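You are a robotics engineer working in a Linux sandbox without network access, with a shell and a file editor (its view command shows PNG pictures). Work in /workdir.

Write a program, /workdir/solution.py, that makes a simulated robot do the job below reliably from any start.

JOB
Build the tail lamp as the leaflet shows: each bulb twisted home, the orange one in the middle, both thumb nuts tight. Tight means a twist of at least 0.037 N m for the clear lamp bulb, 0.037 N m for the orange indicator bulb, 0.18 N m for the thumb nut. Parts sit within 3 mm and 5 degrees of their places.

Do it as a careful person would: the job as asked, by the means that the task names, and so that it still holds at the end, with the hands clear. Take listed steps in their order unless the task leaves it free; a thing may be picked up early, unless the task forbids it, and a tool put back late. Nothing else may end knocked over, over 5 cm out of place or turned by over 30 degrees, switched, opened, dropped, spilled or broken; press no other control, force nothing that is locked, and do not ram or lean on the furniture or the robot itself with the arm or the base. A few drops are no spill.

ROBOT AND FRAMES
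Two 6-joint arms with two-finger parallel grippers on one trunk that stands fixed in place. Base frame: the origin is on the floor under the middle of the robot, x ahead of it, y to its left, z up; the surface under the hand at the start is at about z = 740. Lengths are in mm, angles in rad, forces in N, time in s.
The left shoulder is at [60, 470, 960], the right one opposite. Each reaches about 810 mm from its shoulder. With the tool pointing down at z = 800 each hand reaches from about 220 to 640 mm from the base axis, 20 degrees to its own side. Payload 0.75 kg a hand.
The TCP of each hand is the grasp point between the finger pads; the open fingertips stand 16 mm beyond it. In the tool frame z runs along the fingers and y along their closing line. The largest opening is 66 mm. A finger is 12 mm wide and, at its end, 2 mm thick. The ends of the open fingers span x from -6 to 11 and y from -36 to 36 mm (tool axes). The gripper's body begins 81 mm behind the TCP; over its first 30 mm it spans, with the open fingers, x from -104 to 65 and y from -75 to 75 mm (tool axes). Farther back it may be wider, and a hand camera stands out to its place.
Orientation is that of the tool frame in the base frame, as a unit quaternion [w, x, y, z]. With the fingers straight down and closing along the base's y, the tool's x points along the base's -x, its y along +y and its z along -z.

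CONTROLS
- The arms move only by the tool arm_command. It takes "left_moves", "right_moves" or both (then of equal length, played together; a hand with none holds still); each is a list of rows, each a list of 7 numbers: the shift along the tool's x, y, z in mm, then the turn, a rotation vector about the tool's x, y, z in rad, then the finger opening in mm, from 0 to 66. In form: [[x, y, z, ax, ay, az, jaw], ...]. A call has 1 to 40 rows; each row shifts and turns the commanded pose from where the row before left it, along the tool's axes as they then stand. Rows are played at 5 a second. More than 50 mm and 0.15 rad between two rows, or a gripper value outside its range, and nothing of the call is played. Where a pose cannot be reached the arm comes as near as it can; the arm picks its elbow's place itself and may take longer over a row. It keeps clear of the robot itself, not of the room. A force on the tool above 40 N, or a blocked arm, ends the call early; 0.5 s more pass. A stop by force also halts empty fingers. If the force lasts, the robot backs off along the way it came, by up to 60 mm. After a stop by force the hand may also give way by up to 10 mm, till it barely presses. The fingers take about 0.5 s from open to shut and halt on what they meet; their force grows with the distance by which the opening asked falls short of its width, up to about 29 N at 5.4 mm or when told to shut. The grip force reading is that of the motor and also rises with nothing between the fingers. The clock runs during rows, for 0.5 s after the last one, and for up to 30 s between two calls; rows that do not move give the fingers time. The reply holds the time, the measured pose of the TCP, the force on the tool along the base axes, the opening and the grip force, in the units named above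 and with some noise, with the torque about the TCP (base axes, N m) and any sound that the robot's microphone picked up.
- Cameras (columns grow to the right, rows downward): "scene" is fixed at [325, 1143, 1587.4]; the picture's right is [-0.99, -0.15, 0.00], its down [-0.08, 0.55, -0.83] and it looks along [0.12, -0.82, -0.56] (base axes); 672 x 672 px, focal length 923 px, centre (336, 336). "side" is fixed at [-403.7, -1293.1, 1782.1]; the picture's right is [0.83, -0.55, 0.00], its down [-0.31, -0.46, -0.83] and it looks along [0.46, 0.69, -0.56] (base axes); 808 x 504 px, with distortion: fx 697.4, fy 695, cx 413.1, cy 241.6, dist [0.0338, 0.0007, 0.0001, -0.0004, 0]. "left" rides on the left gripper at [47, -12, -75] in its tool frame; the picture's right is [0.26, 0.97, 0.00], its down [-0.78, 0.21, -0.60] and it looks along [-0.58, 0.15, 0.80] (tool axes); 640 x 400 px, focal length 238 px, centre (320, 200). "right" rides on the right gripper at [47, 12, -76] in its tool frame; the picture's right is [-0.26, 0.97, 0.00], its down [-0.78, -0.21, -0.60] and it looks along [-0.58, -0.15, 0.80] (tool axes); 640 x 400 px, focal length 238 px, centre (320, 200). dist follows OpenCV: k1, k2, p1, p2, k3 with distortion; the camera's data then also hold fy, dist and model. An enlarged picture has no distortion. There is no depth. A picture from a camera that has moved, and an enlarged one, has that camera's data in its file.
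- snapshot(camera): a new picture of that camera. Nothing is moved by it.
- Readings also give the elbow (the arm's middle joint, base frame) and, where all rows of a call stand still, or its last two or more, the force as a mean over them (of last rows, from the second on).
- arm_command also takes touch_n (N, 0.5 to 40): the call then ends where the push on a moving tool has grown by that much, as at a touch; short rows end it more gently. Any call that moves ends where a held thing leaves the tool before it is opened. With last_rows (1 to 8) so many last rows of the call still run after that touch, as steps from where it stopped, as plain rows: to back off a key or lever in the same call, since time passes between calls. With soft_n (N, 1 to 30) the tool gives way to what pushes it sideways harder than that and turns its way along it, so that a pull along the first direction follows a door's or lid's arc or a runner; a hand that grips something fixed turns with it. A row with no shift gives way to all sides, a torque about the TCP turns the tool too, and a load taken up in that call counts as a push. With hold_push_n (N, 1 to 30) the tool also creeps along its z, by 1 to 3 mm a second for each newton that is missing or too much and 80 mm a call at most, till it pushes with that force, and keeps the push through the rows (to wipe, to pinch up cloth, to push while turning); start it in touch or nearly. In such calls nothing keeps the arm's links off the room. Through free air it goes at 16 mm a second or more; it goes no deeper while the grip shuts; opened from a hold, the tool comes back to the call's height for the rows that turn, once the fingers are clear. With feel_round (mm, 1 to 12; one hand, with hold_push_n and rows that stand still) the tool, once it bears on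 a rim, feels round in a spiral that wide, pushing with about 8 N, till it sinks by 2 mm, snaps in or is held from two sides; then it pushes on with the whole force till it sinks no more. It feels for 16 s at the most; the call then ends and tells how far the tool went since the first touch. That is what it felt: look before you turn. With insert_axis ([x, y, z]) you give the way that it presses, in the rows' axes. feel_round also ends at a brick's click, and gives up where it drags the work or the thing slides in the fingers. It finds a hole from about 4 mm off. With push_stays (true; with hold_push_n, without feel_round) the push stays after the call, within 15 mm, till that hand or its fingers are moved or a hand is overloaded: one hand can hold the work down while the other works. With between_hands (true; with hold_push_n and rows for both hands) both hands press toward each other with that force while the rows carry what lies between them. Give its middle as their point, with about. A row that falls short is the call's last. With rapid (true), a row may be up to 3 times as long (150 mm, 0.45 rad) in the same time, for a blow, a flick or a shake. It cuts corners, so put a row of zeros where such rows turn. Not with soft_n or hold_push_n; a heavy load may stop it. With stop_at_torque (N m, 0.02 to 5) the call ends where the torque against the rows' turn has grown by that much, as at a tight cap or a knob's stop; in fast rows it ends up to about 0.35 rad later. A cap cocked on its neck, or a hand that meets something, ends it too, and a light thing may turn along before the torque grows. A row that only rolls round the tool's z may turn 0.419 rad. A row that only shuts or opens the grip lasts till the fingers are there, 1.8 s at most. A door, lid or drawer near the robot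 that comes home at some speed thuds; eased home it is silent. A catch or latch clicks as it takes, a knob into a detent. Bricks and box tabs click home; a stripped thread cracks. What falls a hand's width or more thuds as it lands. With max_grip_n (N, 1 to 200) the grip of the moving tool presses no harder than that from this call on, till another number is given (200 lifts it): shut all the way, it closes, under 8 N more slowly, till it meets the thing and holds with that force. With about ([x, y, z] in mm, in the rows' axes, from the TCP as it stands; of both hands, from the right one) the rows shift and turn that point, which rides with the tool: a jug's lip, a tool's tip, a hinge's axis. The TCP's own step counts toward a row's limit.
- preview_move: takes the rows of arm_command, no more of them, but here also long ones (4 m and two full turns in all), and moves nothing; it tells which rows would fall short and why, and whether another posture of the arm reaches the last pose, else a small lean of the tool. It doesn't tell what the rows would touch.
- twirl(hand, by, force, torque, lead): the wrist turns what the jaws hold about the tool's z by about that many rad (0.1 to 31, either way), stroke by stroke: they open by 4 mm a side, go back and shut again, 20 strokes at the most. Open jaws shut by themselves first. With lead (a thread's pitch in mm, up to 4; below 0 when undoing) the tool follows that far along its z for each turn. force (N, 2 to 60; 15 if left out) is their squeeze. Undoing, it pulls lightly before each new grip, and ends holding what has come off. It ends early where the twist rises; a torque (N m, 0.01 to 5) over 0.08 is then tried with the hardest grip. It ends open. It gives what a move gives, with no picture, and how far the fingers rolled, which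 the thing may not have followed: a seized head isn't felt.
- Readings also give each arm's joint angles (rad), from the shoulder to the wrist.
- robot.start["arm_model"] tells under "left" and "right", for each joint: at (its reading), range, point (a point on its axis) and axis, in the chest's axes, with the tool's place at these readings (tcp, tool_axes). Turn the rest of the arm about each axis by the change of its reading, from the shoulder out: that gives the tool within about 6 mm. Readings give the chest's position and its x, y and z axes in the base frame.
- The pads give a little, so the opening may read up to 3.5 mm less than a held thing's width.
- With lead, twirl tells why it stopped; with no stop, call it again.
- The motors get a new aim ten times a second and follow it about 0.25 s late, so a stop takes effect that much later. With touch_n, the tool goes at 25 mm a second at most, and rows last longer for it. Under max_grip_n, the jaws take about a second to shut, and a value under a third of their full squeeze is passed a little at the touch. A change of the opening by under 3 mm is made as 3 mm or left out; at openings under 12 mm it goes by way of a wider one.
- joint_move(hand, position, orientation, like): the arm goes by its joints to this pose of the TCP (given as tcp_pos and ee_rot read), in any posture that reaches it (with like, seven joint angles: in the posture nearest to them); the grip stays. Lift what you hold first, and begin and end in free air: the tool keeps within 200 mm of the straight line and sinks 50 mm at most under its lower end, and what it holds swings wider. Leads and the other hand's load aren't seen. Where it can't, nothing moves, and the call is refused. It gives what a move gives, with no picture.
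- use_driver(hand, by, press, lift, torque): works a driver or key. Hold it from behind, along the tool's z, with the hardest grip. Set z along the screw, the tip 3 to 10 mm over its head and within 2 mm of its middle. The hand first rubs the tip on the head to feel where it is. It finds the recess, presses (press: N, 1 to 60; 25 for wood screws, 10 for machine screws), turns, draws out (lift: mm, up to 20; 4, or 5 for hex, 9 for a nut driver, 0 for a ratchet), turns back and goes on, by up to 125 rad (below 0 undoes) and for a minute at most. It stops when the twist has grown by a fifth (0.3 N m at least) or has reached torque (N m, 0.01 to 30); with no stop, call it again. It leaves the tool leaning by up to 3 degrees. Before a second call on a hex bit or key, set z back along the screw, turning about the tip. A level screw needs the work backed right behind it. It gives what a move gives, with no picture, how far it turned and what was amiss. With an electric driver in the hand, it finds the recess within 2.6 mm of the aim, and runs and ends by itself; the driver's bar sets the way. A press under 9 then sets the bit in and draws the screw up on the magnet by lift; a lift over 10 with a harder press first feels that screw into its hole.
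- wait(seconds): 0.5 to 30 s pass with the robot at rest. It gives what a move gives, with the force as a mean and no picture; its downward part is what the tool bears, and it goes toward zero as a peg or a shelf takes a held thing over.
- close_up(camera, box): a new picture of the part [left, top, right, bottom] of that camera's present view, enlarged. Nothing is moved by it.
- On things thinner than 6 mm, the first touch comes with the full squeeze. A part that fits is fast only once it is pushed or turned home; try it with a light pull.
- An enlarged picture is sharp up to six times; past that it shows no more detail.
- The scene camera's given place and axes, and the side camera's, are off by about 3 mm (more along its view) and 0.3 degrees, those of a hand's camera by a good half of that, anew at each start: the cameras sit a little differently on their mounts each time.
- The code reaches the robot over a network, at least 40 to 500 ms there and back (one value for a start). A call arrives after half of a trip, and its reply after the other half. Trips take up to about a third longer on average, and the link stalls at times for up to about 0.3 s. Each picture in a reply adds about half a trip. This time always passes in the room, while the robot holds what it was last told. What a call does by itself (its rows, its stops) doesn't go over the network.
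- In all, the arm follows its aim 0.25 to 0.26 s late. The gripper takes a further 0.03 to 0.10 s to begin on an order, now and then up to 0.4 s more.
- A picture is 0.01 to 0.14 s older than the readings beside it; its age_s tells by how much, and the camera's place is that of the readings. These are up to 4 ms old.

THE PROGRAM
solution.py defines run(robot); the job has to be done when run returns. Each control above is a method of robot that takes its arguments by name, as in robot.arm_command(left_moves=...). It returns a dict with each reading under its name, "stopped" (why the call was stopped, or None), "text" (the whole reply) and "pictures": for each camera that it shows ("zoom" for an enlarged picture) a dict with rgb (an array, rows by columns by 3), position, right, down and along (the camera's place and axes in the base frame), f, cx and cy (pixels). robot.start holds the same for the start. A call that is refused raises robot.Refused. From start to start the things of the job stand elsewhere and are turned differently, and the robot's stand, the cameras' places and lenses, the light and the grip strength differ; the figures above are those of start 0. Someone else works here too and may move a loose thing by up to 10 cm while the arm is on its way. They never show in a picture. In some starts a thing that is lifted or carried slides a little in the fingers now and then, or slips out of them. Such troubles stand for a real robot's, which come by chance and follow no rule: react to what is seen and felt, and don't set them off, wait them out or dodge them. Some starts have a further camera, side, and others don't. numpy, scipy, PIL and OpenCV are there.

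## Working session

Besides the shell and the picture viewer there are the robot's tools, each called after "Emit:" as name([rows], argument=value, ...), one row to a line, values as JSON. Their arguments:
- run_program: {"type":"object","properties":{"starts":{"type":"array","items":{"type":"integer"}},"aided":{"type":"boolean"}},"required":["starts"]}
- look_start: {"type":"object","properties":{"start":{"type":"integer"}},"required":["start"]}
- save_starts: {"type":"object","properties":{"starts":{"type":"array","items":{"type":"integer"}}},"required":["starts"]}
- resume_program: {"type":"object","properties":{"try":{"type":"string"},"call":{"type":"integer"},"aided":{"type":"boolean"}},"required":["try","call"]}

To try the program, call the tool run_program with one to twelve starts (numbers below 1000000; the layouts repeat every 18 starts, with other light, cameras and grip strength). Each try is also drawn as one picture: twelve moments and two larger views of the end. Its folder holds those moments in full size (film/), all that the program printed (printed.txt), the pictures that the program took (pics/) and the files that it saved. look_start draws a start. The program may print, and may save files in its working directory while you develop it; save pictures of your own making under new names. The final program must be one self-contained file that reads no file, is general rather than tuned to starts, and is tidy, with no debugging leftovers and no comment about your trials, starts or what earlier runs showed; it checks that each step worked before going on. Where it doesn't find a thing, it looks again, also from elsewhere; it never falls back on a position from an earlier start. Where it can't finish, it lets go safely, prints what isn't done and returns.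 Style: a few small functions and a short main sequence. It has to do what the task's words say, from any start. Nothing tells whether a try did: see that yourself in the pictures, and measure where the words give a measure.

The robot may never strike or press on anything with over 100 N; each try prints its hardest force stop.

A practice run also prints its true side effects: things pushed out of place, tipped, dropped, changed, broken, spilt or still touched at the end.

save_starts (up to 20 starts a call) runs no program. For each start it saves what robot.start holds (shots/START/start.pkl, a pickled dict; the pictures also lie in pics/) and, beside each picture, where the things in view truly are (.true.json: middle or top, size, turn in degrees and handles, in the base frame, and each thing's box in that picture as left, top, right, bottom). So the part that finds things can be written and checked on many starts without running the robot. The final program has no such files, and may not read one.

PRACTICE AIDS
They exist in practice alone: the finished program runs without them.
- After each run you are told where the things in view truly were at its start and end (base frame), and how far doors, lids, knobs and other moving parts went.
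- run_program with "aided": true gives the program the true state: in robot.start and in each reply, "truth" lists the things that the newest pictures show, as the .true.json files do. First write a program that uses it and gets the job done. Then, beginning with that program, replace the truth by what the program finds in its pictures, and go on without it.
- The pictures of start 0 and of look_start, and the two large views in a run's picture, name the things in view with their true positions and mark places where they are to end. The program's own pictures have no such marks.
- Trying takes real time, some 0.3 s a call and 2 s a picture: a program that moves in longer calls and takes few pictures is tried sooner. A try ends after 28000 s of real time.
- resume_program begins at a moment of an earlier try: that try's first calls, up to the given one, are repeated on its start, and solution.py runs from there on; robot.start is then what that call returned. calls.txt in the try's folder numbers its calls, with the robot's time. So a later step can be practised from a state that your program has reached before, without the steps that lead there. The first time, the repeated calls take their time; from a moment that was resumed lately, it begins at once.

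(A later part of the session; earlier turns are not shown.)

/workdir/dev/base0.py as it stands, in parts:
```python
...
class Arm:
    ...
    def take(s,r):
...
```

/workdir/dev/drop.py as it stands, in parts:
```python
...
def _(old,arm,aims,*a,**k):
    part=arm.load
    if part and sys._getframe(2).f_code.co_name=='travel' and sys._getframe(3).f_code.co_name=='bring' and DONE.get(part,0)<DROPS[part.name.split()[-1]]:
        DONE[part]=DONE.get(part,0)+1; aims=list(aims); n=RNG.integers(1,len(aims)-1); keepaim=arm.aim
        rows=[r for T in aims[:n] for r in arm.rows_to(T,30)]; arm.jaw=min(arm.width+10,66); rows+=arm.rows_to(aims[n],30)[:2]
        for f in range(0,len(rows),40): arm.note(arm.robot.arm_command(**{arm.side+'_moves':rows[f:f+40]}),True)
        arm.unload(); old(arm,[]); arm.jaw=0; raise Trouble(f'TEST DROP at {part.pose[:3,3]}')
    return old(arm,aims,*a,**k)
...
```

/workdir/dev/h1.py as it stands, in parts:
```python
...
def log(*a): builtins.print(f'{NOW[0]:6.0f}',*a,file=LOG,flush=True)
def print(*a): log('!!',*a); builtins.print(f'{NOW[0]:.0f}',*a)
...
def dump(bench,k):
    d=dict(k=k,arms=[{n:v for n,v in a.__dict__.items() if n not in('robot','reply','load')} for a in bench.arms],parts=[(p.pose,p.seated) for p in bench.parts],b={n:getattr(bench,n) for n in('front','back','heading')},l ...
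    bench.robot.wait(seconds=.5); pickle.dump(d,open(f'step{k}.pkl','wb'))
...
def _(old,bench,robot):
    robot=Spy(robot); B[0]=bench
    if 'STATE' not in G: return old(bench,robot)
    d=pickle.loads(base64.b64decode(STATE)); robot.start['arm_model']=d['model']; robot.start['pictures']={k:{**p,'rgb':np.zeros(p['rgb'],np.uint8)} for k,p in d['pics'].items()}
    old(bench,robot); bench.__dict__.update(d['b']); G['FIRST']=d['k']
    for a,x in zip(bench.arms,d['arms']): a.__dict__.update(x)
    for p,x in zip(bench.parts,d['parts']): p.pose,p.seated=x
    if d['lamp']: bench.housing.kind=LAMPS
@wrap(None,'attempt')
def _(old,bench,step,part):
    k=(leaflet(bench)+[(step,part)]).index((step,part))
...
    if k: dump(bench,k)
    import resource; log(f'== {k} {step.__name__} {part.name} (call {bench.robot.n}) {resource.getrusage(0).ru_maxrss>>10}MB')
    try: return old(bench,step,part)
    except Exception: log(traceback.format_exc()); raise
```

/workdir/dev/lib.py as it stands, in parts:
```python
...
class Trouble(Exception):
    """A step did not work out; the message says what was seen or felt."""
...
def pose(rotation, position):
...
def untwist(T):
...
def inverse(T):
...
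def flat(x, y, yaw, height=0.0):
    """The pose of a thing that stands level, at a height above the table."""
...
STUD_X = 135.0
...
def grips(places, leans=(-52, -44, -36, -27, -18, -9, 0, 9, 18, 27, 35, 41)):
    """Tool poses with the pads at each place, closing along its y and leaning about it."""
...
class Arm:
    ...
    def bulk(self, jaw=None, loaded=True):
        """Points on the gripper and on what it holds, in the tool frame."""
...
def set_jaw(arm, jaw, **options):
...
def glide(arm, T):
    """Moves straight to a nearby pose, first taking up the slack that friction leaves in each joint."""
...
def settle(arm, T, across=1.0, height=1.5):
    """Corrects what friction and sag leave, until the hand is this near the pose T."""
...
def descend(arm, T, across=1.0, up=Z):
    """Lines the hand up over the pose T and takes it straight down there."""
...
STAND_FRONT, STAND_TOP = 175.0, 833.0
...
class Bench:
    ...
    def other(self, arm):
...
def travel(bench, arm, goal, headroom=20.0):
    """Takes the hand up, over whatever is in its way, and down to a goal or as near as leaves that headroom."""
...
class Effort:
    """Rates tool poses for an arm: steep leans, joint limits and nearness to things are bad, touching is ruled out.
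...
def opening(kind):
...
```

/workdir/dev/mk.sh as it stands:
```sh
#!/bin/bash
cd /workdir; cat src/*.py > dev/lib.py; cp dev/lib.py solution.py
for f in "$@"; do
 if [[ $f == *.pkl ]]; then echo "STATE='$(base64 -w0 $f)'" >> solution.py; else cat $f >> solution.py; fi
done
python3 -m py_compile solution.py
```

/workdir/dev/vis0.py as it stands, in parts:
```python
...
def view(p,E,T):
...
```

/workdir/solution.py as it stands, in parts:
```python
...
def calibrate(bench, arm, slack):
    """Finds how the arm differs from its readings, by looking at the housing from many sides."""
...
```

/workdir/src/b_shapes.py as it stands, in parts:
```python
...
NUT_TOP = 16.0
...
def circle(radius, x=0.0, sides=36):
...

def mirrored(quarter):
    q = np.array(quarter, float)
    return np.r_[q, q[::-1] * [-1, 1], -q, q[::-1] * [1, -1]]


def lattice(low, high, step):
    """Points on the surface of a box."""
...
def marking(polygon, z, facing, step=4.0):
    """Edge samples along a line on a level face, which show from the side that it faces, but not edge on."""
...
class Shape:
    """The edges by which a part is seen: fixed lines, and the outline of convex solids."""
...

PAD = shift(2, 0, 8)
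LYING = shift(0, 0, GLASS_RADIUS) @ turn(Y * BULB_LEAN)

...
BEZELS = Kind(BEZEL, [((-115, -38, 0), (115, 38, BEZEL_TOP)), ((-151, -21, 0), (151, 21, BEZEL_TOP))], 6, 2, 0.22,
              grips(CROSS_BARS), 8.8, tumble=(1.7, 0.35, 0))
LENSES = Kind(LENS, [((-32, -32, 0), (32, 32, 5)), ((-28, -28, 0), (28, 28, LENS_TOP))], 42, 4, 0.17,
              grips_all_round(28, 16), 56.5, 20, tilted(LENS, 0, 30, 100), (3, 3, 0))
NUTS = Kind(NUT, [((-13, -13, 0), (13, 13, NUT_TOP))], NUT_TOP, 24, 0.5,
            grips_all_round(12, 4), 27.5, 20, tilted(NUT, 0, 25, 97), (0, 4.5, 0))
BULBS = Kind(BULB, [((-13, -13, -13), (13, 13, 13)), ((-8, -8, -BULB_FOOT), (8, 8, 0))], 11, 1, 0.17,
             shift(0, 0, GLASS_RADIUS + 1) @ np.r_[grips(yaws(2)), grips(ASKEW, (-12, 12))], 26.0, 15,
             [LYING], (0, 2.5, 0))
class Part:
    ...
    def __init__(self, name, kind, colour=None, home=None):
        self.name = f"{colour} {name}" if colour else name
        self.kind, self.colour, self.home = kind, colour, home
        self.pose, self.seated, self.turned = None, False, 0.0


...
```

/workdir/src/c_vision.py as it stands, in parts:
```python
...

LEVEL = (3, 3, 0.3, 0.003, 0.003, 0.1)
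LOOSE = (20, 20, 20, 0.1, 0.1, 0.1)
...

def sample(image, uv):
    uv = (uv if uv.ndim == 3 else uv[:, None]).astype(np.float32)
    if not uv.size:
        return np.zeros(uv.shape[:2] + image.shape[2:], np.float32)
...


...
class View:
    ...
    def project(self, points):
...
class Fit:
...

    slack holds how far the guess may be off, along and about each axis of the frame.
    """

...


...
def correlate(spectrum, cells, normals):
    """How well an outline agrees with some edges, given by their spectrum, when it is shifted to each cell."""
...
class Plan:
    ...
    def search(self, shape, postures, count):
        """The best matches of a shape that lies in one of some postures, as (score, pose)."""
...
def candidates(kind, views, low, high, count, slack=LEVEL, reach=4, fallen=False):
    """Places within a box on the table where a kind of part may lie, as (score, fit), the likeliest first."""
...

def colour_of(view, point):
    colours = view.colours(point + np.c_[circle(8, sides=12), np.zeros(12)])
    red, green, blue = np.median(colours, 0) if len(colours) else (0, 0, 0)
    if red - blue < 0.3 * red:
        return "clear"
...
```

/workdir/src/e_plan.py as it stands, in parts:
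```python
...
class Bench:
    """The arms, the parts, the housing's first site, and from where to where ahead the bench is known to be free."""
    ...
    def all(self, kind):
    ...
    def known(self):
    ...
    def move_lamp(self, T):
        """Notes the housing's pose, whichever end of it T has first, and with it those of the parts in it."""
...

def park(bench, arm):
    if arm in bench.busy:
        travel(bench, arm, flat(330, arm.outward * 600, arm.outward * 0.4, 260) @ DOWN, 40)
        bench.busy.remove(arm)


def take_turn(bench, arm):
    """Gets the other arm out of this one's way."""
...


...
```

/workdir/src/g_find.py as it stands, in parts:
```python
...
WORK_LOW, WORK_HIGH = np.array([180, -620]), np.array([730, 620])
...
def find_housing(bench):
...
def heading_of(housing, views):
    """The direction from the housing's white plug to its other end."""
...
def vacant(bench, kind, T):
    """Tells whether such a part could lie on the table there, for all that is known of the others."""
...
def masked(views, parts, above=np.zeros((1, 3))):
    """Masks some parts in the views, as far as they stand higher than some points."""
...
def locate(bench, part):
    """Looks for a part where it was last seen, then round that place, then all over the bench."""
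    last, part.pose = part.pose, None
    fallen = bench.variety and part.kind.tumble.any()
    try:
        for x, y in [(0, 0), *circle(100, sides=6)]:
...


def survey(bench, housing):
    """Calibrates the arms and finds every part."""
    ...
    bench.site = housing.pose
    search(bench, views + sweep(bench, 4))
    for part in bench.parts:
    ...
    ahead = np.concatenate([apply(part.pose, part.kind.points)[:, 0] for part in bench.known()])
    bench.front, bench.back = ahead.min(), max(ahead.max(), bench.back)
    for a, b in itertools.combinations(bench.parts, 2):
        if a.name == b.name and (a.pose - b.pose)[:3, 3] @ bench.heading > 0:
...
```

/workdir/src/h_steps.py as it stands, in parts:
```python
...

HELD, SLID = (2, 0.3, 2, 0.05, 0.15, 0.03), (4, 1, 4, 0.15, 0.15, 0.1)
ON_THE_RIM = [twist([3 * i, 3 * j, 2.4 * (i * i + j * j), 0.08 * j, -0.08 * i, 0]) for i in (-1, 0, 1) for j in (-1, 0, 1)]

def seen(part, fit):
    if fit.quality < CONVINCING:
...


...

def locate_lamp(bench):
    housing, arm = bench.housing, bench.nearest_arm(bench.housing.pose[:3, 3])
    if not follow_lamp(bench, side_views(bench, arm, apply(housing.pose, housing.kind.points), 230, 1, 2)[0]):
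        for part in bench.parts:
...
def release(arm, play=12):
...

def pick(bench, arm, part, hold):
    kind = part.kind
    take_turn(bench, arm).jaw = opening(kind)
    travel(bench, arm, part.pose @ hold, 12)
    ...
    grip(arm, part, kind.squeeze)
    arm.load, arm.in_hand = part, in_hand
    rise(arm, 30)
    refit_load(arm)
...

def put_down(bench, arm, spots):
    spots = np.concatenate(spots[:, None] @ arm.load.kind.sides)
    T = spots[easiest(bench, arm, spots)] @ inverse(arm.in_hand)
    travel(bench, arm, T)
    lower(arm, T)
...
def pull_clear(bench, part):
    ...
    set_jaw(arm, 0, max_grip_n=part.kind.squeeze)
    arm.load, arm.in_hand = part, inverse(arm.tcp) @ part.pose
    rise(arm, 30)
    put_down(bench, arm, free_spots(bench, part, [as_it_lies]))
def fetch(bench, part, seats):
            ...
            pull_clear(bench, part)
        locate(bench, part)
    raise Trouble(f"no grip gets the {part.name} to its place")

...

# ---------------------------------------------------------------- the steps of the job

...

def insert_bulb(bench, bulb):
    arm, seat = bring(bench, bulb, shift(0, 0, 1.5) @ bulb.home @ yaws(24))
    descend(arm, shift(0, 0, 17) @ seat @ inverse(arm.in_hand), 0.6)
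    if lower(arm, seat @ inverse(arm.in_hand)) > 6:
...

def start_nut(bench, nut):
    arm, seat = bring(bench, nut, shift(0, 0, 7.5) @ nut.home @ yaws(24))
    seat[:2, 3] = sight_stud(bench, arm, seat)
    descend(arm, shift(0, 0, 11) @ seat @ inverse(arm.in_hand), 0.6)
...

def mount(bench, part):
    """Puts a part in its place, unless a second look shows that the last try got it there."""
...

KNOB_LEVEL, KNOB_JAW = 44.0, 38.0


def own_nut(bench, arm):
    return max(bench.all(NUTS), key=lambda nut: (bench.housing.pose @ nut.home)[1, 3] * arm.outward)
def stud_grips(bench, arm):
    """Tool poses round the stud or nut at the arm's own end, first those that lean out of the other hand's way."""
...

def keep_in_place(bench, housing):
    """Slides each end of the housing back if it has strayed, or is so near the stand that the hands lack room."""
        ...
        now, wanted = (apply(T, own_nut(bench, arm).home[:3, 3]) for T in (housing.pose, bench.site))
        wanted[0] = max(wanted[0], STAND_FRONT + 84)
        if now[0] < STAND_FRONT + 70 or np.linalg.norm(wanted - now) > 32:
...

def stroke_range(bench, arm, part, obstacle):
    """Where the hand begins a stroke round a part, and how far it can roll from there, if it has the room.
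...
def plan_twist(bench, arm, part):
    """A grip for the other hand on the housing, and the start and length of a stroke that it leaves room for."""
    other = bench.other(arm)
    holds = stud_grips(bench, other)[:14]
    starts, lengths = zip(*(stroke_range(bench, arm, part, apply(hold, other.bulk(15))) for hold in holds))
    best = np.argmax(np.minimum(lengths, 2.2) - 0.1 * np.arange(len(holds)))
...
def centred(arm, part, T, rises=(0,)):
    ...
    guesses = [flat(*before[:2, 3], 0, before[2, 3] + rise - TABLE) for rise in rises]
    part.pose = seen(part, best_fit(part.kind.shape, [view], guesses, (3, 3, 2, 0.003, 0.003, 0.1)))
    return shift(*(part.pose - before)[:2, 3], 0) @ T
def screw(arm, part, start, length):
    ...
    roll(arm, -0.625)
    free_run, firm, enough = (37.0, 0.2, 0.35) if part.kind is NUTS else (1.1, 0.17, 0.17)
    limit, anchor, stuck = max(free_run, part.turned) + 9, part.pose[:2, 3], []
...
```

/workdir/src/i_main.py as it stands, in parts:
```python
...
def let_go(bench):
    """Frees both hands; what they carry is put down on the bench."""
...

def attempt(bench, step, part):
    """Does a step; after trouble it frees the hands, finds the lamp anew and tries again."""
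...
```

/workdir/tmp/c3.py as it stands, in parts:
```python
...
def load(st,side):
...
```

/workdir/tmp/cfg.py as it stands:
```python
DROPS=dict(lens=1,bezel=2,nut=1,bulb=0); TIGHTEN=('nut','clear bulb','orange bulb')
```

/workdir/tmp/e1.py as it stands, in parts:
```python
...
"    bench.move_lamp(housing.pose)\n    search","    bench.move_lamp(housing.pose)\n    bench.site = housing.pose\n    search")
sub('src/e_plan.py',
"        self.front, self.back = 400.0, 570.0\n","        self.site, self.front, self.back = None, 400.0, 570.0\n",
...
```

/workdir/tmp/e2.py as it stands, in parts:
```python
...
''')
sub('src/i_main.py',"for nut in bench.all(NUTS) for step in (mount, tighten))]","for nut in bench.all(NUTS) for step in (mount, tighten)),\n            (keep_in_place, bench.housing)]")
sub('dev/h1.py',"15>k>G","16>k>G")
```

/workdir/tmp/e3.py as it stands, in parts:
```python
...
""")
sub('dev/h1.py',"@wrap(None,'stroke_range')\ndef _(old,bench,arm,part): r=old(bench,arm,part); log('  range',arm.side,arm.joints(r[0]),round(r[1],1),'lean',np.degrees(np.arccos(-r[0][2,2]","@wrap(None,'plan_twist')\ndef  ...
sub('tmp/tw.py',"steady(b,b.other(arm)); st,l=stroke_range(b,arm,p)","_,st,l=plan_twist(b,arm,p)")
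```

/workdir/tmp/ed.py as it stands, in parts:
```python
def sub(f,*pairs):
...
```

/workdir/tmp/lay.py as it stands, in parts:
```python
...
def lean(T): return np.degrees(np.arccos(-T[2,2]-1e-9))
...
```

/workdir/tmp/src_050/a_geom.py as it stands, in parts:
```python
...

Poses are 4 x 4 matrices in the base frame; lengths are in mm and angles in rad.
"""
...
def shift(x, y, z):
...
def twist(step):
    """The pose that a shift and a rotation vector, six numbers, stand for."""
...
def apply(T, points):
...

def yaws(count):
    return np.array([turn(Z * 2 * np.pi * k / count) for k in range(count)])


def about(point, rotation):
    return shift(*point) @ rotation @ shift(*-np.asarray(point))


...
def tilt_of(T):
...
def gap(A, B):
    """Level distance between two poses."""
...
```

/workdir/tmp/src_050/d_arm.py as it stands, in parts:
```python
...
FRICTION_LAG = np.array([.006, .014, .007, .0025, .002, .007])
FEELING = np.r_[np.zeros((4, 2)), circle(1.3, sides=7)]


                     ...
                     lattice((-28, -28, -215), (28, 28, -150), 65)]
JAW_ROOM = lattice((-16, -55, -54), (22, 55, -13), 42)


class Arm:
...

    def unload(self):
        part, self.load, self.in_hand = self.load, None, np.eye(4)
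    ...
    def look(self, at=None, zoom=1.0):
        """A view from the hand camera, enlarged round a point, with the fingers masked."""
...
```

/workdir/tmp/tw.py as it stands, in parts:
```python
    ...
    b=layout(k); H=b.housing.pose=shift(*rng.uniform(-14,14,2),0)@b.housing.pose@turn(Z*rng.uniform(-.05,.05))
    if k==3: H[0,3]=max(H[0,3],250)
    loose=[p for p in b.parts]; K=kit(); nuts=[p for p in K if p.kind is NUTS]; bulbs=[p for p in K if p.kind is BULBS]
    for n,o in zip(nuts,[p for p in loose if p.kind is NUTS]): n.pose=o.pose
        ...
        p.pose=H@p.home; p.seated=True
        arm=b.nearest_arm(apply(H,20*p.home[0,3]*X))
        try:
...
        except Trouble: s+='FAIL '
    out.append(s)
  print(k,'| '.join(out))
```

```bash
cd /workdir; awk 'length>120{print FILENAME":"FNR": "$0}' src/*.py; python3 - <<'E'
import ast,re
s=open('dev/lib.py').read(); t=ast.parse(s)
names=[n.name for n in ast.walk(t) if isinstance(n,(ast.FunctionDef,ast.ClassDef))]+[x.id for n in t.body if isinstance(n,ast.Assign) for x in ast.walk(n.targets[0]) if isinstance(x,ast.Name)]
print([n for n in names if len(re.findall(r'\b'+n+r'\b',s))<2])
print(sorted(((n.end_lineno-n.lineno+1,n.name) for n in ast.walk(t) if isinstance(n,ast.FunctionDef)),reverse=True)[:12])
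for f in ast.walk(t):
    if isinstance(f,ast.FunctionDef):
        used={x.id for x in ast.walk(f) if isinstance(x,ast.Name) and isinstance(x.ctx,ast.Load)}
        st={x.id for x in ast.walk(f) if isinstance(x,ast.Name) and isinstance(x.ctx,ast.Store)}|{a.arg for a in f.args.args}
        if st-used-{'_'}: print(f.name,st-used)
E
```

```text
src/b_shapes.py:124: NUT = Shape([marking(circle(r, sides=18), z, facing) for r, z, facing in ((4.2, NUT_TOP, 1), (4.6, 0, -1), (8.5, 0, -1))],
src/c_vision.py:58:         image, free = (cv2.warpPerspective(layer, to_picture, shape[::-1], flags=cv2.INTER_LINEAR | cv2.WARP_INVERSE_MAP)
src/c_vision.py:202:     """The edges in a view that known parts do not explain, at a quarter of its size, and the cells in which some places show."""
src/c_vision.py:212:         self.cells = np.ravel_multi_index(np.round(view.project(places).T[::-1] / 4).astype(int), self.spectrum.shape, "clip")
src/c_vision.py:219:         return correlate(self.spectrum, uv[:, ::-1] / 4, normal @ to_camera[[1, 0], :3].T).take(self.cells) / len(uv) ** 0.5
src/d_arm.py:150:         """The commanded pose that makes up for a miss. Shifts under `fine` are left to the wrist, which sticks least."""
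src/g_find.py:46:     """Looks closely at a place, and notes the pose of any missing part like this one that shows there from two sides."""
src/g_find.py:53:         if wanted and score > kind.sure and vacant(bench, kind, fit.pose) and tilt_of(fit.pose) < tilt_of(kind.rests[0]) + 0.2:
src/g_find.py:97:         if fit.quality > CONVINCING and part.colour in (None, *(colour_of(view, apply(found, kind.middle)) for view in views)):
src/g_find.py:114:             found = candidates(part.kind, masked(views, bench.known()), WORK_LOW - 40, WORK_HIGH + 40, 30, fallen=fallen)
src/h_steps.py:4: ON_THE_RIM = [twist([3 * i, 3 * j, 2.4 * (i * i + j * j), 0.08 * j, -0.08 * i, 0]) for i in (-1, 0, 1) for j in (-1, 0, 1)]
src/h_steps.py:133:     fit = Fit(bench.housing.kind.shape, bare(bench, [arm.look()], part), bench.housing.pose, (1, 1, .3, .003, .003, .005), 2)
src/h_steps.py:237:     put, proud = {BULBS: (insert_bulb, 1), LENSES: (seat_lens, 0), BEZELS: (lay_bezel, 0), NUTS: (start_nut, 7.5)}[part.kind]
['run', '__call__']
[(24, 'seek_edges'), (22, 'adjust'), (21, 'silhouette'), (21, 'screw'), (21, 'calibrate'), (20, 'survey'), (18, 'stroke_range'), (18, 'plan'), (18, 'look_at'), (16, 'tumbled_fits'), (16, 'identify_fallen'), (15, 'tighten')]
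leave {'housing'}
```

```bash
cd /workdir; cp -r src tmp/src_051; cat > tmp/e5.py <<'E'
from ed import sub
sub('src/a_geom.py',
'''Poses are 4 x 4 matrices''','''The hand cameras match known shapes to edges, first to calibrate the arms and then to find each
part and to check each step. A step that goes wrong is tried again after a fresh look.
Poses are 4 x 4 matrices''',
"def yaws(count):\n",'def yaws(count):\n    """So many turns about z, evenly spaced."""\n',
"def about(point, rotation):\n",'def about(point, rotation):\n    """The same rotation, about a point."""\n')
sub('src/b_shapes.py',
"def mirrored(quarter):\n",'def mirrored(quarter):\n    """A polygon that is symmetric in x and y, from its corners in the first quarter."""\n',
"""NUT = Shape([marking(circle(r, sides=18), z, facing) for r, z, facing in ((4.2, NUT_TOP, 1), (4.6, 0, -1), (8.5, 0, -1))],""",
"""NUT = Shape([marking(circle(4.2, sides=18), NUT_TOP, 1), *(marking(circle(r, sides=18), 0, -1) for r in (4.6, 8.5))],""",
"PAD = shift(2, 0, 8)\n","PAD = shift(2, 0, 8)  # the middle of the finger pads in the tool frame\n",
"        self.pose, self.seated, self.turned = None, False, 0.0","        self.pose, self.lifted, self.seated, self.turned = None, False, False, 0.0")
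sub('src/c_vision.py',
("LEVEL = (3, 3","def sample"),'''# How far a guessed pose may be off: along x, y and z, and about them.
STILL = (1, 1, 0.3, 0.003, 0.003, 0.005)
LEVEL = (3, 3, 0.3, 0.003, 0.003, 0.1)
UPRIGHT = (3, 3, 2, 0.003, 0.003, 0.1)
HELD = (2, 0.3, 2, 0.05, 0.15, 0.03)
SLID = (4, 1, 4, 0.15, 0.15, 0.1)
NEAR = (4, 4, 4, 0.1, 0.1, 0.05)
FREE = (10, 10, 10, 0.3, 0.3, 0.3)
LOOSE = (20, 20, 20, 0.1, 0.1, 0.1)

CONVINCING = 0.42  # the share of a part's outline that has to show for it to count as seen


''',
"""        image, free = (cv2.warpPerspective(layer, to_picture, shape[::-1], flags=cv2.INTER_LINEAR | cv2.WARP_INVERSE_MAP)
""","""        flags = cv2.INTER_LINEAR | cv2.WARP_INVERSE_MAP
        image, free = (cv2.warpPerspective(layer, to_picture, shape[::-1], flags=flags)
""",
"    slack holds how far the guess may be off, along and about each axis of the frame.\n",
"    `slack` holds how far the guess may be off, along and about each axis of the frame. The fit's\n    `support` is the number of outline points that lie on an edge, and its `quality` their share.\n",
'''"""The edges in a view that known parts do not explain, at a quarter of its size, and the cells in which some places show."""''',
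'''"""The edges in a view that known parts do not explain, at quarter size, and the cells where some places show."""''',
"""        self.cells = np.ravel_multi_index(np.round(view.project(places).T[::-1] / 4).astype(int), self.spectrum.shape, "clip")
""","""        cells = np.round(view.project(places).T[::-1] / 4).astype(int)
        self.cells = np.ravel_multi_index(cells, self.spectrum.shape, "clip")
""",
"""        return correlate(self.spectrum, uv[:, ::-1] / 4, normal @ to_camera[[1, 0], :3].T).take(self.cells) / len(uv) ** 0.5
""","""        agreement = correlate(self.spectrum, uv[:, ::-1] / 4, normal @ to_camera[[1, 0], :3].T)
        return agreement.take(self.cells) / len(uv) ** 0.5
""",
"def colour_of(view, point):\n",'def colour_of(view, point):\n    """The name of the colour that shows round a point."""\n')
sub('src/d_arm.py',
'Shifts under `fine` are left to the wrist, which sticks least."""','Shifts under `fine` go to the wrist, which sticks least."""',
"FEELING = np.r_[np.zeros((4, 2)), circle(1.3, sides=7)]\n","FEELING = np.r_[np.zeros((4, 2)), circle(1.3, sides=7)]  # side steps for a part that stalls on its way down\n",
"JAW_ROOM = lattice((-16, -55, -54), (22, 55, -13), 42)\n","JAW_ROOM = lattice((-16, -55, -54), (22, 55, -13), 42)  # what the robot keeps clear of its stand, at any opening\n")
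sub('src/e_plan.py',
"def park(bench, arm):\n",'def park(bench, arm):\n    """Takes the hand up and out to its own side, clear of the work."""\n')
sub('src/g_find.py',
'"""Looks closely at a place, and notes the pose of any missing part like this one that shows there from two sides."""',
'"""Looks closely at a place, and notes the pose of any missing part of this kind that shows from two sides."""',
"        if wanted and score > kind.sure and vacant(bench, kind, fit.pose) and tilt_of(fit.pose) < tilt_of(kind.rests[0]) + 0.2:\n",
"        as_usual = tilt_of(fit.pose) < tilt_of(kind.rests[0]) + 0.2\n        if wanted and as_usual and score > kind.sure and vacant(bench, kind, fit.pose):\n",
"        if fit.quality > CONVINCING and part.colour in (None, *(colour_of(view, apply(found, kind.middle)) for view in views)):\n",
"        colours = [colour_of(view, apply(found, kind.middle)) for view in views]\n        if fit.quality > CONVINCING and part.colour in (None, *colours):\n",
"""            found = candidates(part.kind, masked(views, bench.known()), WORK_LOW - 40, WORK_HIGH + 40, 30, fallen=fallen)
            for score, fit in found[:8]:
""","""            views = masked(views, bench.known())
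            for score, fit in candidates(part.kind, views, WORK_LOW - 40, WORK_HIGH + 40, 30, fallen=fallen)[:8]:
""",
"    fallen = bench.variety and part.kind.tumble.any()\n","    fallen = part.kind.tumble.any() and bench.variety > (0 if part.lifted else 1)\n",
("def survey(bench, housing):","    search(bench, views + sweep"),'''def survey(bench):
    """Calibrates the arms and finds every part."""
    for part in bench.parts:
        part.pose = None
    withdraw(bench)
    bench.housing.pose = find_housing(bench)
    views = calibrate(bench, bench.arms[0], 10) + calibrate(bench, bench.arms[1], 0.01)
    bench.heading = heading_of(bench.housing.pose, views)
    bench.move_lamp(bench.housing.pose)
''',
"    bench.front, bench.back = ahead.min(), max(ahead.max(), bench.back)\n","    bench.site, bench.front, bench.back = bench.housing.pose, ahead.min(), max(ahead.max(), bench.back)\n")
sub('src/e_plan.py',"def take_turn(","def withdraw(bench):\n    for arm in bench.arms:\n        park(bench, arm)\n\n\ndef take_turn(")
sub('src/h_steps.py',
("HELD, SLID = ","def seen("),'''ON_THE_RIM = [twist([3 * i, 3 * j, 2.4 * (i * i + j * j), 0.08 * j, -0.08 * i, 0])  # how a lens can miss its pocket
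              for i in (-1, 0, 1) for j in (-1, 0, 1)]


''',
"def locate_lamp(bench):\n",'def locate_lamp(bench):\n    """Finds the housing anew, and with it the parts in it."""\n',
"def pick(bench, arm, part, hold):\n",'def pick(bench, arm, part, hold):\n    """Looks at a part from just above, grips it, lifts it and sees how it sits in the fingers."""\n',
"def put_down(bench, arm, spots):\n    spots = np.concatenate(spots[:, None] @ arm.load.kind.sides)\n",
'def put_down(bench, arm, spots):\n    """Sets the load down at the easiest of some spots."""\n    spots = (spots[:, None] @ arm.load.kind.sides).reshape(-1, 4, 4)\n',
"bench.housing.pose, (1, 1, .3, .003, .003, .005), 2)","bench.housing.pose, STILL, 2)",
"guesses, (3, 3, 2, 0.003, 0.003, 0.1))","guesses, UPRIGHT)",
"def insert_bulb(bench, bulb):\n",'def insert_bulb(bench, bulb):\n    """Stands the bulb in its socket."""\n',
"def start_nut(bench, nut):\n",'def start_nut(bench, nut):\n    """Sets the nut on its stud."""\n',
("def mount(bench, part):","    locate(bench, part)\n    if not (at_home"),'''# How each kind of part is put in, and how far above its home it then stands until it is twisted.
MOUNTING = {BULBS: (insert_bulb, 1), LENSES: (seat_lens, 0), BEZELS: (lay_bezel, 0), NUTS: (start_nut, 7.5)}


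def mount(bench, part):
    """Puts a part in its place, unless a second look shows that it is there already."""
    put, proud = MOUNTING[part.kind]
    keep_in_place(bench)
''',
"\n\nKNOB_LEVEL, KNOB_JAW = 44.0, 38.0\n","\n\n# ---------------------------------------------------------------- holding the housing and twisting\n\nKNOB_LEVEL, KNOB_JAW = 44.0, 38.0\n",
"the steps of the job","mounting",
("def keep_in_place(","        wanted[0] = max"),'''def keep_in_place(bench):
    """Slides each end of the housing back if it has crept off, or is so near the stand that the hands lack room.

    A housing that someone has put somewhere else stays there.
    """
    housing = bench.housing
    if gap(housing.pose, bench.site) > 60:
        bench.site = housing.pose
    for arm in bench.arms:
        now, wanted = (apply(T, own_nut(bench, arm).home[:3, 3]) for T in (housing.pose, bench.site))
''')
sub('src/i_main.py',
("def attempt(",None),'''def title(step, part=None):
    return step.__name__.replace("_", " ") + (f" the {part.name}" if part else "")


def attempt(bench, step, *part):
    """Does a step; after trouble it frees the hands, finds the lamp anew and tries again. Tells whether it is done."""
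    for again in range(10):
        bench.variety = min(again, 3)
        try:
            let_go(bench)
            if again and step not in (survey, withdraw):
                locate_lamp(bench)
            step(bench, *part)
            return True
        except (Trouble, bench.robot.Refused) as trouble:
            print(f"{title(step, *part)}: {trouble}")
    return False


def leaflet(bench):
    """The steps of the job in their order, each with the part that it is about."""
    return [(survey,),
            *((step, bulb) for bulb in bench.all(BULBS) for step in (mount, tighten)),
            *((mount, part) for part in bench.all(LENSES) + bench.all(BEZELS)),
            *((step, nut) for nut in bench.all(NUTS) for step in (mount, tighten)),
            (keep_in_place,)]


def run(robot):
    bench = Bench(robot)
    steps = leaflet(bench)
    while steps and attempt(bench, *steps[0]):
        steps.pop(0)
    attempt(bench, withdraw)
    for step in steps:
        print(f"Not done: {title(*step)}")
'''
)
sub('dev/h1.py',
("def _(old,bench,step,part):",None),'''def _(old,bench,step,*part):
    k=(leaflet(bench)+[(step,*part)]).index((step,*part))
    if k<G.get('FIRST',0) or 16>k>G.get('LAST',99): return True
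    if k: dump(bench,k)
    import resource; log(f'== {k} {title(step,*part)} (call {bench.robot.n}) {resource.getrusage(0).ru_maxrss>>10}MB')
    try: return old(bench,step,*part)
    except Exception: log(traceback.format_exc()); raise
''',"('front','back','heading')","('front','back','heading','site')")
E
cd tmp; python3 e5.py; cd ..; dev/mk.sh; awk 'length>120{print FILENAME":"FNR": "$0}' src/*.py; wc -l solution.py; grep -n "lifted" src/*.py
```

```text
1742 solution.py
src/b_shapes.py:204:        self.pose, self.lifted, self.seated, self.turned = None, False, False, 0.0
src/g_find.py:125:    fallen = part.kind.tumble.any() and bench.variety > (0 if part.lifted else 1)
```

```bash
cd /workdir; cat > tmp/e6.py <<'E'
from ed import sub
sub('src/d_arm.py',"    def unload(self):","    def take(self, part, in_hand):\n        self.load, self.in_hand, part.lifted = part, in_hand, True\n\n    def unload(self):")
sub('src/h_steps.py',"    arm.load, arm.in_hand = part, in_hand\n","    arm.take(part, in_hand)\n",
"    arm.load, arm.in_hand = part, inverse(arm.tcp) @ part.pose\n","    arm.take(part, inverse(arm.tcp) @ part.pose)\n")
E
cd tmp; python3 e6.py; cd ..; python3 - <<'E'
import re,glob,pickle,numpy as np
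for f in sorted(glob.glob('runs/05*/log.txt')+glob.glob('runs/049*/log.txt')):
    step=0; out=[]; P=None
    for l in open(f):
        if m:=re.search(r'== (\d+)',l): step=int(m[1])
        if (m:=re.search(r'(sits|track) .*#(\d+)',l)) and step>=12:
            d=pickle.load(open(glob.glob(f.replace('log.txt',f'f{int(m[2]):03d}_*'))[0],'rb')); ts=d['truth']
            if step==12 and m[1]=='sits': P=d['pose'][:3,3]
            if P is None: continue
            n=[t for t in ts if 'nut' in t['name'] and np.linalg.norm(t['centre']-P)<60]; h=[t for t in ts if 'housing' in t['name']]
            if n and h: out.append((step,n[0]['yaw']-h[0]['yaw']))
    print(f[5:20],out[:1],out[-1:])
E
```

```text
049_start158015 [] []
049_start293962 [] []
049_start34381/ [(12, 90.0)] [(14, 92.0)]
049_start549453 [] []
049_start610232 [(12, 86.0)] [(14, 86.0)]
049_start765751 [(12, -91.0)] [(14, -90.0)]
050_start231186 [(12, -17.0)] [(14, -15.0)]
050_start432795 [] []
050_start485602 [(12, -81.0)] [(14, -76.0)]
050_start531767 [(12, -1.0)] [(14, 0.0)]
050_start765833 [(12, 48.0)] [(14, 48.0)]
050_start826818 [] []
050_start932389 [(12, 43.0)] [(14, 43.0)]
050_start941814 [(12, 75.0)] [(14, 75.0)]
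051_start227017 [(12, 104.0)] [(14, 111.0)]
051_start308960 [(12, -46.0)] [(14, -43.0)]
051_start323265 [(12, 3.0)] [(14, 6.0)]
051_start326288 [(12, -21.0)] [(14, -22.0)]
051_start628432 [(12, -264.0)] [(14, -261.0)]
051_start687498 [(12, 9.0)] [(14, 8.0)]
```

```bash
cd /workdir; cat > tmp/lo.py <<'E'
import re,glob,pickle,sys,numpy as np
for f in sorted(glob.glob(f'/workdir/runs/{sys.argv[1]}/log.txt')):
    step=0; P={}; out={}
    for l in open(f):
        if m:=re.search(r'== (\d+)',l): step=int(m[1])
        if (m:=re.search(r'(sits|track) .*#(\d+)',l)):
            d=pickle.load(open(glob.glob(f.replace('log.txt',f'f{int(m[2]):03d}_*'))[0],'rb')); ts=d['truth']
            if step in(2,4,6,12,14) and m[1]=='sits': P[step]=d['pose'][:3,3]
            h=[t for t in ts if 'housing' in t['name']]
            for k in P:
                n=[t for t in ts if t['name'].endswith('nut' if k>6 else 'bulb') and np.linalg.norm(t['centre']-P[k])<36]
                if n and h: out.setdefault(k,[]).append(n[0]['yaw']-h[0]['yaw']); P[k]=np.array(n[0]['centre'])
    print(f.split('/')[-2],{k:int((np.median(v[-3:])-v[0]+180)%360-180) for k,v in out.items()})
E
python3 tmp/lo.py '05*'; python3 tmp/lo.py '049*'; grep -h -E "stroke|centred|sits" runs/051_start326288/log.txt | grep -B1 -A1 "bulb" | sed -e 's/  */ /g' -e 's/ at .* true//' | head -40
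```

```text
050_start231186 {2: 1, 4: 0, 6: 0, 12: 2, 14: 0}
050_start432795 {2: 1, 4: 0, 6: 0}
050_start485602 {2: -1, 4: -1, 6: 0, 12: 5, 14: 0}
050_start531767 {2: 0, 4: -1, 6: 0, 12: 1, 14: 0}
050_start765833 {2: 0, 4: 0, 6: -1, 12: 0, 14: 0}
050_start826818 {2: -1, 4: 0, 6: -1}
050_start932389 {2: 0, 4: 0, 6: 0, 12: 0, 14: 0}
050_start941814 {2: 0, 4: 1, 6: 1, 12: 0, 14: 0}
051_start227017 {2: 0, 4: 0, 6: 0, 12: 7, 14: 0}
051_start308960 {2: 1, 4: 0, 6: 0, 12: 3, 14: 0}
051_start323265 {2: -1, 4: 0, 6: 0, 12: 3, 14: 0}
051_start326288 {2: 0, 4: -1, 6: -1, 12: -1, 14: 0}
051_start628432 {2: 0, 4: 0, 6: 1, 12: 3, 14: 0}
051_start687498 {2: 0, 4: 0, 6: 0, 12: -1, 14: 0}
049_start158015 {2: 0, 4: 0, 6: 0}
049_start293962 {2: -1, 4: -1, 6: 0}
049_start34381 {2: 0, 4: -1, 6: 0, 12: 2, 14: 0}
049_start549453 {2: 1, 4: 0, 6: 0}
049_start610232 {2: 0, 4: 0, 6: 0, 12: 0, 14: 0}
049_start765751 {2: 0, 4: 0, 6: 0, 12: 1, 14: 0}
 557 sits clear bulb q0.71 n140 [399. 167. 771.] y-141 t0 #18
 580 centred clear bulb q0.66 n63 [399. 166. 771.] y-141 t0 #19
 603 centred clear bulb q0.68 n63 [399. 166. 771.] y-141 t0 #20
 616 stroke 12 18 12 19 7 -7 | 8(w24.4 g20.7) -9 [ 1.1 -0.4 -0.4]
 616 centred clear bulb q0.69 n67 [399. 166. 770.] y155 t0 #21
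 634 stroke | 19(w24.4 g21.1) 19 22 20 -18 [-0.9 -1.1 -0. ]
 634 centred clear bulb q0.71 n63 [397. 167. 770.] y127 t0 #22
 651 stroke | 9(w24.4 g20.9) 22 23 41 -16 [ 1.2 -1.1 0.2]
 651 centred clear bulb q0.67 n59 [395. 167. 770.] y101 t0 #23
 662 stroke | 52(w24.4 g21.1) -11 [-1.2 -0.1 -0.3]
 684 sits clear bulb q0.75 n144 [396. 167. 770.] y101 t0 #25
 769 sits orange bulb q0.75 n146 [397. 99. 771.] y-80 t0 #32
 793 centred orange bulb q0.65 n60 [396. 98. 771.] y-80 t0 #33
 814 centred orange bulb q0.54 n52 [396. 98. 771.] y-80 t0 #34
 826 stroke 8 11 17 11 18 -7 | 8(w24.4 g20.8) -11 [-4.2 4.1 -1.8]
 826 centred orange bulb q0.59 n55 [397. 98. 770.] y-143 t0 #35
 842 stroke | 20(w24.4 g21.2) 14 17 37 -19 [-0.8 -0.8 0.1]
 842 centred orange bulb q0.57 n51 [396. 98. 770.] y-170 t0 #36
 857 stroke | 41(w24.4 g21.2) -14 [-3.2 -0.5 -1. ]
 878 sits orange bulb q0.78 n151 [399. 100. 770.] y-172 t0 #38
 966 sits clear bulb q0.73 n143 [396. 32. 771.] y-66 t0 #45
 998 centred clear bulb q0.64 n61 [396. 32. 771.] y-66 t0 #46
 1026 centred clear bulb q0.74 n69 [396. 32. 771.] y-66 t0 #47
 1039 stroke 16 13 9 12 9 -11 | 12(w24.4 g20.9) -17 [-1.1 -2.2 2.7]
 1039 centred clear bulb q0.69 n67 [396. 32. 770.] y-129 t0 #48
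 1057 stroke | 10(w24.4 g20.8) 15 11 15 -11 [-0.2 -1.9 -2.2]
 1057 centred clear bulb q0.64 n62 [395. 30. 770.] y-156 t0 #49
 1071 stroke | 34(w24.4 g21.4) -13 [ 2.2 0. -0.6]
 1071 centred clear bulb q0.65 n61 [394. 30. 770.] y-157 t0 #50
 1084 stroke | 44(w24.4 g21.3) -8 [1. 0.3 2.9]
 1104 sits clear bulb q0.79 n154 [394. 30. 770.] y-157 t0 #52
 1180 sits red lens q0.81 n630 [398. 167. 778.] y-2 t0 #58
```

```bash
cd /workdir; cat > tmp/e7.py <<'E'
from ed import sub
sub('src/h_steps.py',
("def own_nut(","def stroke_range("),'''def own(bench, arm, kind):
    """The part of a kind that belongs at the arm's own end of the lamp."""
    return max(bench.all(kind), key=lambda part: (bench.housing.pose @ part.home)[1, 3] * arm.outward)


def handholds(bench, arm):
    """Tool poses for holding the arm's own end of the lamp, first those that lean out of the other hand's way.

    The hand takes the stud or, so as not to loosen a nut that is screwed on to it, the lens beside it.
    """
    nut = own(bench, arm, NUTS)
    part, sides = (own(bench, arm, LENSES), 2) if nut.turned else (nut, 12)
    poses = bench.housing.pose @ shift(part.home[0, 3], 0, KNOB_LEVEL) @ grips(yaws(sides))
    outward = -poses[:, :3, 2] @ bench.housing.pose[:3, 0] * np.sign(part.home[0, 3])
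    arm.jaw = opening(part.kind)
    cost = Effort(bench, part if part.seated else None)(arm, poses, arm.jaw) - 8 * np.minimum(outward, 0.55)
    if not np.isfinite(cost).any():
        raise Trouble(f"the {arm.side} hand cannot hold the lamp")
    return poses[cost.argsort()[:np.isfinite(cost).sum()]]


def steady(bench, arm, T):
    """Takes hold of the lamp with the tool at the pose T."""
    travel(bench, take_turn(bench, arm), T, 12)
    descend(arm, T)
    set_jaw(arm, 0, max_grip_n=15)
    if arm.width < 4:
        raise Trouble("the fingers missed the lamp")


def off_the_stand(T):
    """The housing's pose T, with each end as far from the robot's stand as the hands need."""
    ends = np.maximum(apply(T, [-STUD_X * X, STUD_X * X])[:, :2], (STAND_FRONT + 84, -np.inf))
    return flat(*ends.mean(0), np.arctan2(*(ends[1] - ends[0])[::-1]))


def keep_in_place(bench):
    """Slides each end of the housing back if it has crept off, or is so near the stand that the hands lack room.

    A housing that someone has put somewhere else stays there.
    """
    housing = bench.housing
    bench.site = off_the_stand(bench.site if gap(housing.pose, bench.site) < 60 else housing.pose)
    for arm in bench.arms:
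        end = own(bench, arm, NUTS).home
        if (housing.pose @ end)[0, 3] < STAND_FRONT + 70 or gap(housing.pose @ end, bench.site @ end) > 28:
            steady(bench, arm, handholds(bench, arm)[0])
            T = bench.site @ inverse(housing.pose) @ arm.tcp
            glide(arm, T)
            settle(arm, T, 3, 3)
            release(arm)
            bench.move_lamp(housing.pose @ twist(untwist(inverse(housing.pose) @ bench.site) / 2))
            locate_lamp(bench)


''',
"    keep_in_place(bench)\n    locate(bench, part)","    locate(bench, part)",
"(1.1, 0.17, 0.17)","(1.1, 0.18, 0.23)",
"other.bulk(15)","other.bulk(other.jaw - 14)")
sub('src/i_main.py',
"""            if again and step not in (survey, withdraw):
                locate_lamp(bench)
""","""            if part and again:
                locate_lamp(bench)
            if part:
                keep_in_place(bench)
""",
",\n            (keep_in_place,)]","]")
sub('dev/h1.py',"16>k>G","15>k>G","parts=[(p.pose,p.seated) for","parts=[(p.pose,p.seated,p.turned) for","p.pose,p.seated=x\n","p.pose,p.seated,p.turned=(*x,40*(x[1] and p is bench.parts[3] and d['k']>12))[:3]\n    bench.site=d['b'].get('site',bench.housing.pose)\n")
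sub('tmp/tw.py',"    if k==3: H[0,3]=max(H[0,3],250)\n","    H[0,3]+=max(0,245-(H[0,3]-135*abs(H[0,0])))\n","        except Trouble: s+='FAIL '\n","        except Trouble: s+='FAIL '\n        p.turned=1\n","_,st,l=plan_twist(b,arm,p); s+=f'{arm.side[0]}{l:.1f}/{lean(st):.0f} '","h,st,l=plan_twist(b,arm,p); s+=f'{arm.side[0]}{l:.1f}/{lean(st):.0f} hold {lean(h):.0f} n{len(handholds(b,b.other(arm)))} '","        arm=b.nearest_arm","        if p is not nuts[1]: p.turned=1; continue\n        arm=b.nearest_arm")
E
cd tmp; python3 e7.py; cd ..; dev/mk.sh dev/h1.py; cd tmp; time python3 tw.py
```

```text
Traceback (most recent call last):
  File "/workdir/tmp/tw.py", line 1, in <module>
    from lay import *
  File "/workdir/tmp/lay.py", line 2, in <module>
    from lib import *
  File "/workdir/dev/lib.py", line 12, in <module>
    from scipy import fft
  File "/workdir/tmp/nt.py", line 8, in <module>
    for f in sorted(glob.glob(f'/workdir/runs/{sys.argv[1]}/log.txt')):
                                               ~~~~~~~~^^^
IndexError: list index out of range

real	0m0.332s
user	0m0.383s
sys	0m0.042s
```

```bash
cd /workdir; mv tmp/nt.py tmp/nutlog.py; rm -f tmp/__pycache__/nt.*; cat > tmp/e8.py <<'E'
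from ed import sub
sub('src/h_steps.py',
("def handholds(","    if not np.isfinite(cost).any():\n        raise Trouble(f\"the {arm.side} hand cannot hold"),'''def handle(bench, arm):
    """Where an arm holds the lamp: at its nut's stud or, so as not to loosen that nut, by the lens beside it."""
    return own(bench, arm, LENSES if own(bench, arm, NUTS).turned else NUTS)


def handholds(bench, arm):
    """Tool poses for holding the lamp, first those that lean out of the other hand's way."""
    part = handle(bench, arm)
    along, effort = part.home[0, 3], Effort(bench, part if part.seated else None)
    poses = bench.housing.pose @ shift(along, 0, KNOB_LEVEL) @ grips(yaws(part.kind.folds // 2))
    outward = -poses[:, :3, 2] @ bench.housing.pose[:3, 0] * np.sign(along)
    cost = effort(arm, poses, opening(part.kind)) - 8 * np.minimum(outward, 0.55)
''',
"    travel(bench, take_turn(bench, arm), T, 12)\n    descend(arm, T)\n    set_jaw(arm, 0, max_grip_n=15)","    take_turn(bench, arm).jaw = opening(handle(bench, arm).kind)\n    travel(bench, arm, T, 12)\n    descend(arm, T)\n    set_jaw(arm, 0, max_grip_n=15)",
"    holds = stud_grips(bench, other)[:14]\n","    holds, bulk = handholds(bench, other)[:14], other.bulk(15)\n",
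"other.bulk(other.jaw - 14)","bulk")
E
cd tmp; python3 e8.py; cd ..; dev/mk.sh dev/h1.py; cd tmp; time python3 tw.py
```

```text
0 r5.4/0 hold 35 n11 | r5.4/0 hold 35 n13 | r5.4/0 hold 35 n11 | r5.4/0 hold 35 n11 
1 r1.4/6 hold 35 n17 | r1.4/6 hold 35 n19 | r2.1/3 hold 35 n17 | r1.4/6 hold 35 n19 
2 r5.4/0 hold 35 n20 | r5.4/0 hold 35 n20 | r5.4/0 hold 35 n20 | r5.4/0 hold 35 n20 
3 r2.5/0 hold 18 n15 | r2.4/0 hold 18 n14 | r2.4/0 hold 18 n14 | r2.5/0 hold 18 n15 
4 l5.4/0 hold 35 n15 | l5.4/0 hold 35 n15 | l5.4/0 hold 35 n17 | l5.4/0 hold 35 n15 
5 r5.4/0 hold 35 n20 | r5.4/0 hold 35 n20 | r5.4/0 hold 35 n20 | r5.4/0 hold 35 n20 
6 r5.4/0 hold 35 n19 | r5.4/0 hold 35 n19 | r5.4/0 hold 35 n17 | r5.4/0 hold 35 n19 
7 l2.8/0 hold 18 n17 | l2.8/0 hold 18 n18 | l2.9/0 hold 18 n12 | l2.8/0 hold 18 n18 
8 r5.4/0 hold 35 n20 | r5.4/0 hold 35 n19 | r5.4/0 hold 35 n19 | r5.4/0 hold 35 n19 
9 r5.4/0 hold 35 n20 | r5.4/0 hold 35 n20 | r5.4/0 hold 35 n20 | r5.4/0 hold 35 n20 
10 r5.4/0 hold 35 n17 | r5.4/0 hold 35 n17 | r5.4/0 hold 35 n17 | r5.4/0 hold 35 n18 
11 r5.4/0 hold 35 n11 | r5.4/0 hold 35 n12 | r5.4/0 hold 35 n11 | r5.4/0 hold 35 n11 
12 l5.4/0 hold 35 n11 | l5.4/0 hold 35 n9 | l5.4/0 hold 35 n13 | l5.4/0 hold 35 n11 
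13 l3.0/0 hold 27 n17 | l3.0/0 hold 27 n16 | l3.0/0 hold 27 n17 | l3.0/0 hold 27 n17 
14 r5.4/0 hold 35 n20 | r5.4/0 hold 35 n20 | r5.4/2 hold 35 n20 | r2.1/3 hold 35 n20 
15 l3.1/0 hold 18 n10 | l3.1/0 hold 18 n9 | l3.1/0 hold 18 n10 | l3.1/0 hold 18 n11 
16 l5.4/0 hold 35 n20 | l5.4/0 hold 35 n20 | l5.4/0 hold 35 n20 | l5.4/0 hold 35 n20 
17 l3.3/0 hold 27 n9 | l3.3/0 hold 27 n8 | l3.4/0 hold 27 n5 | l3.3/0 hold 27 n7 
real	1m28.420s
user	1m15.754s
sys	0m12.130s
```

```bash
cd /workdir; sed -i "s/    if part and sys._getframe(2)/    if part and not isinstance(aims,list) and sys._getframe(2)/; s/n=RNG.integers(1,len(aims)-1)/n=RNG.integers(1,max(2,len(aims)-1))/" dev/drop.py; echo "DROPS=dict(lens=0,bezel=1,nut=1,bulb=0); TIGHTEN=('nut','clear bulb','orange bulb')" > tmp/cfg.py; dev/mk.sh tmp/cfg.py dev/h1.py dev/drop.py; python3 - <<'E'
import random
random.seed(52)
print([random.randrange(2000,55000)*18+l for l in (17,3)])
E
```

```text
[352529, 100317]
```

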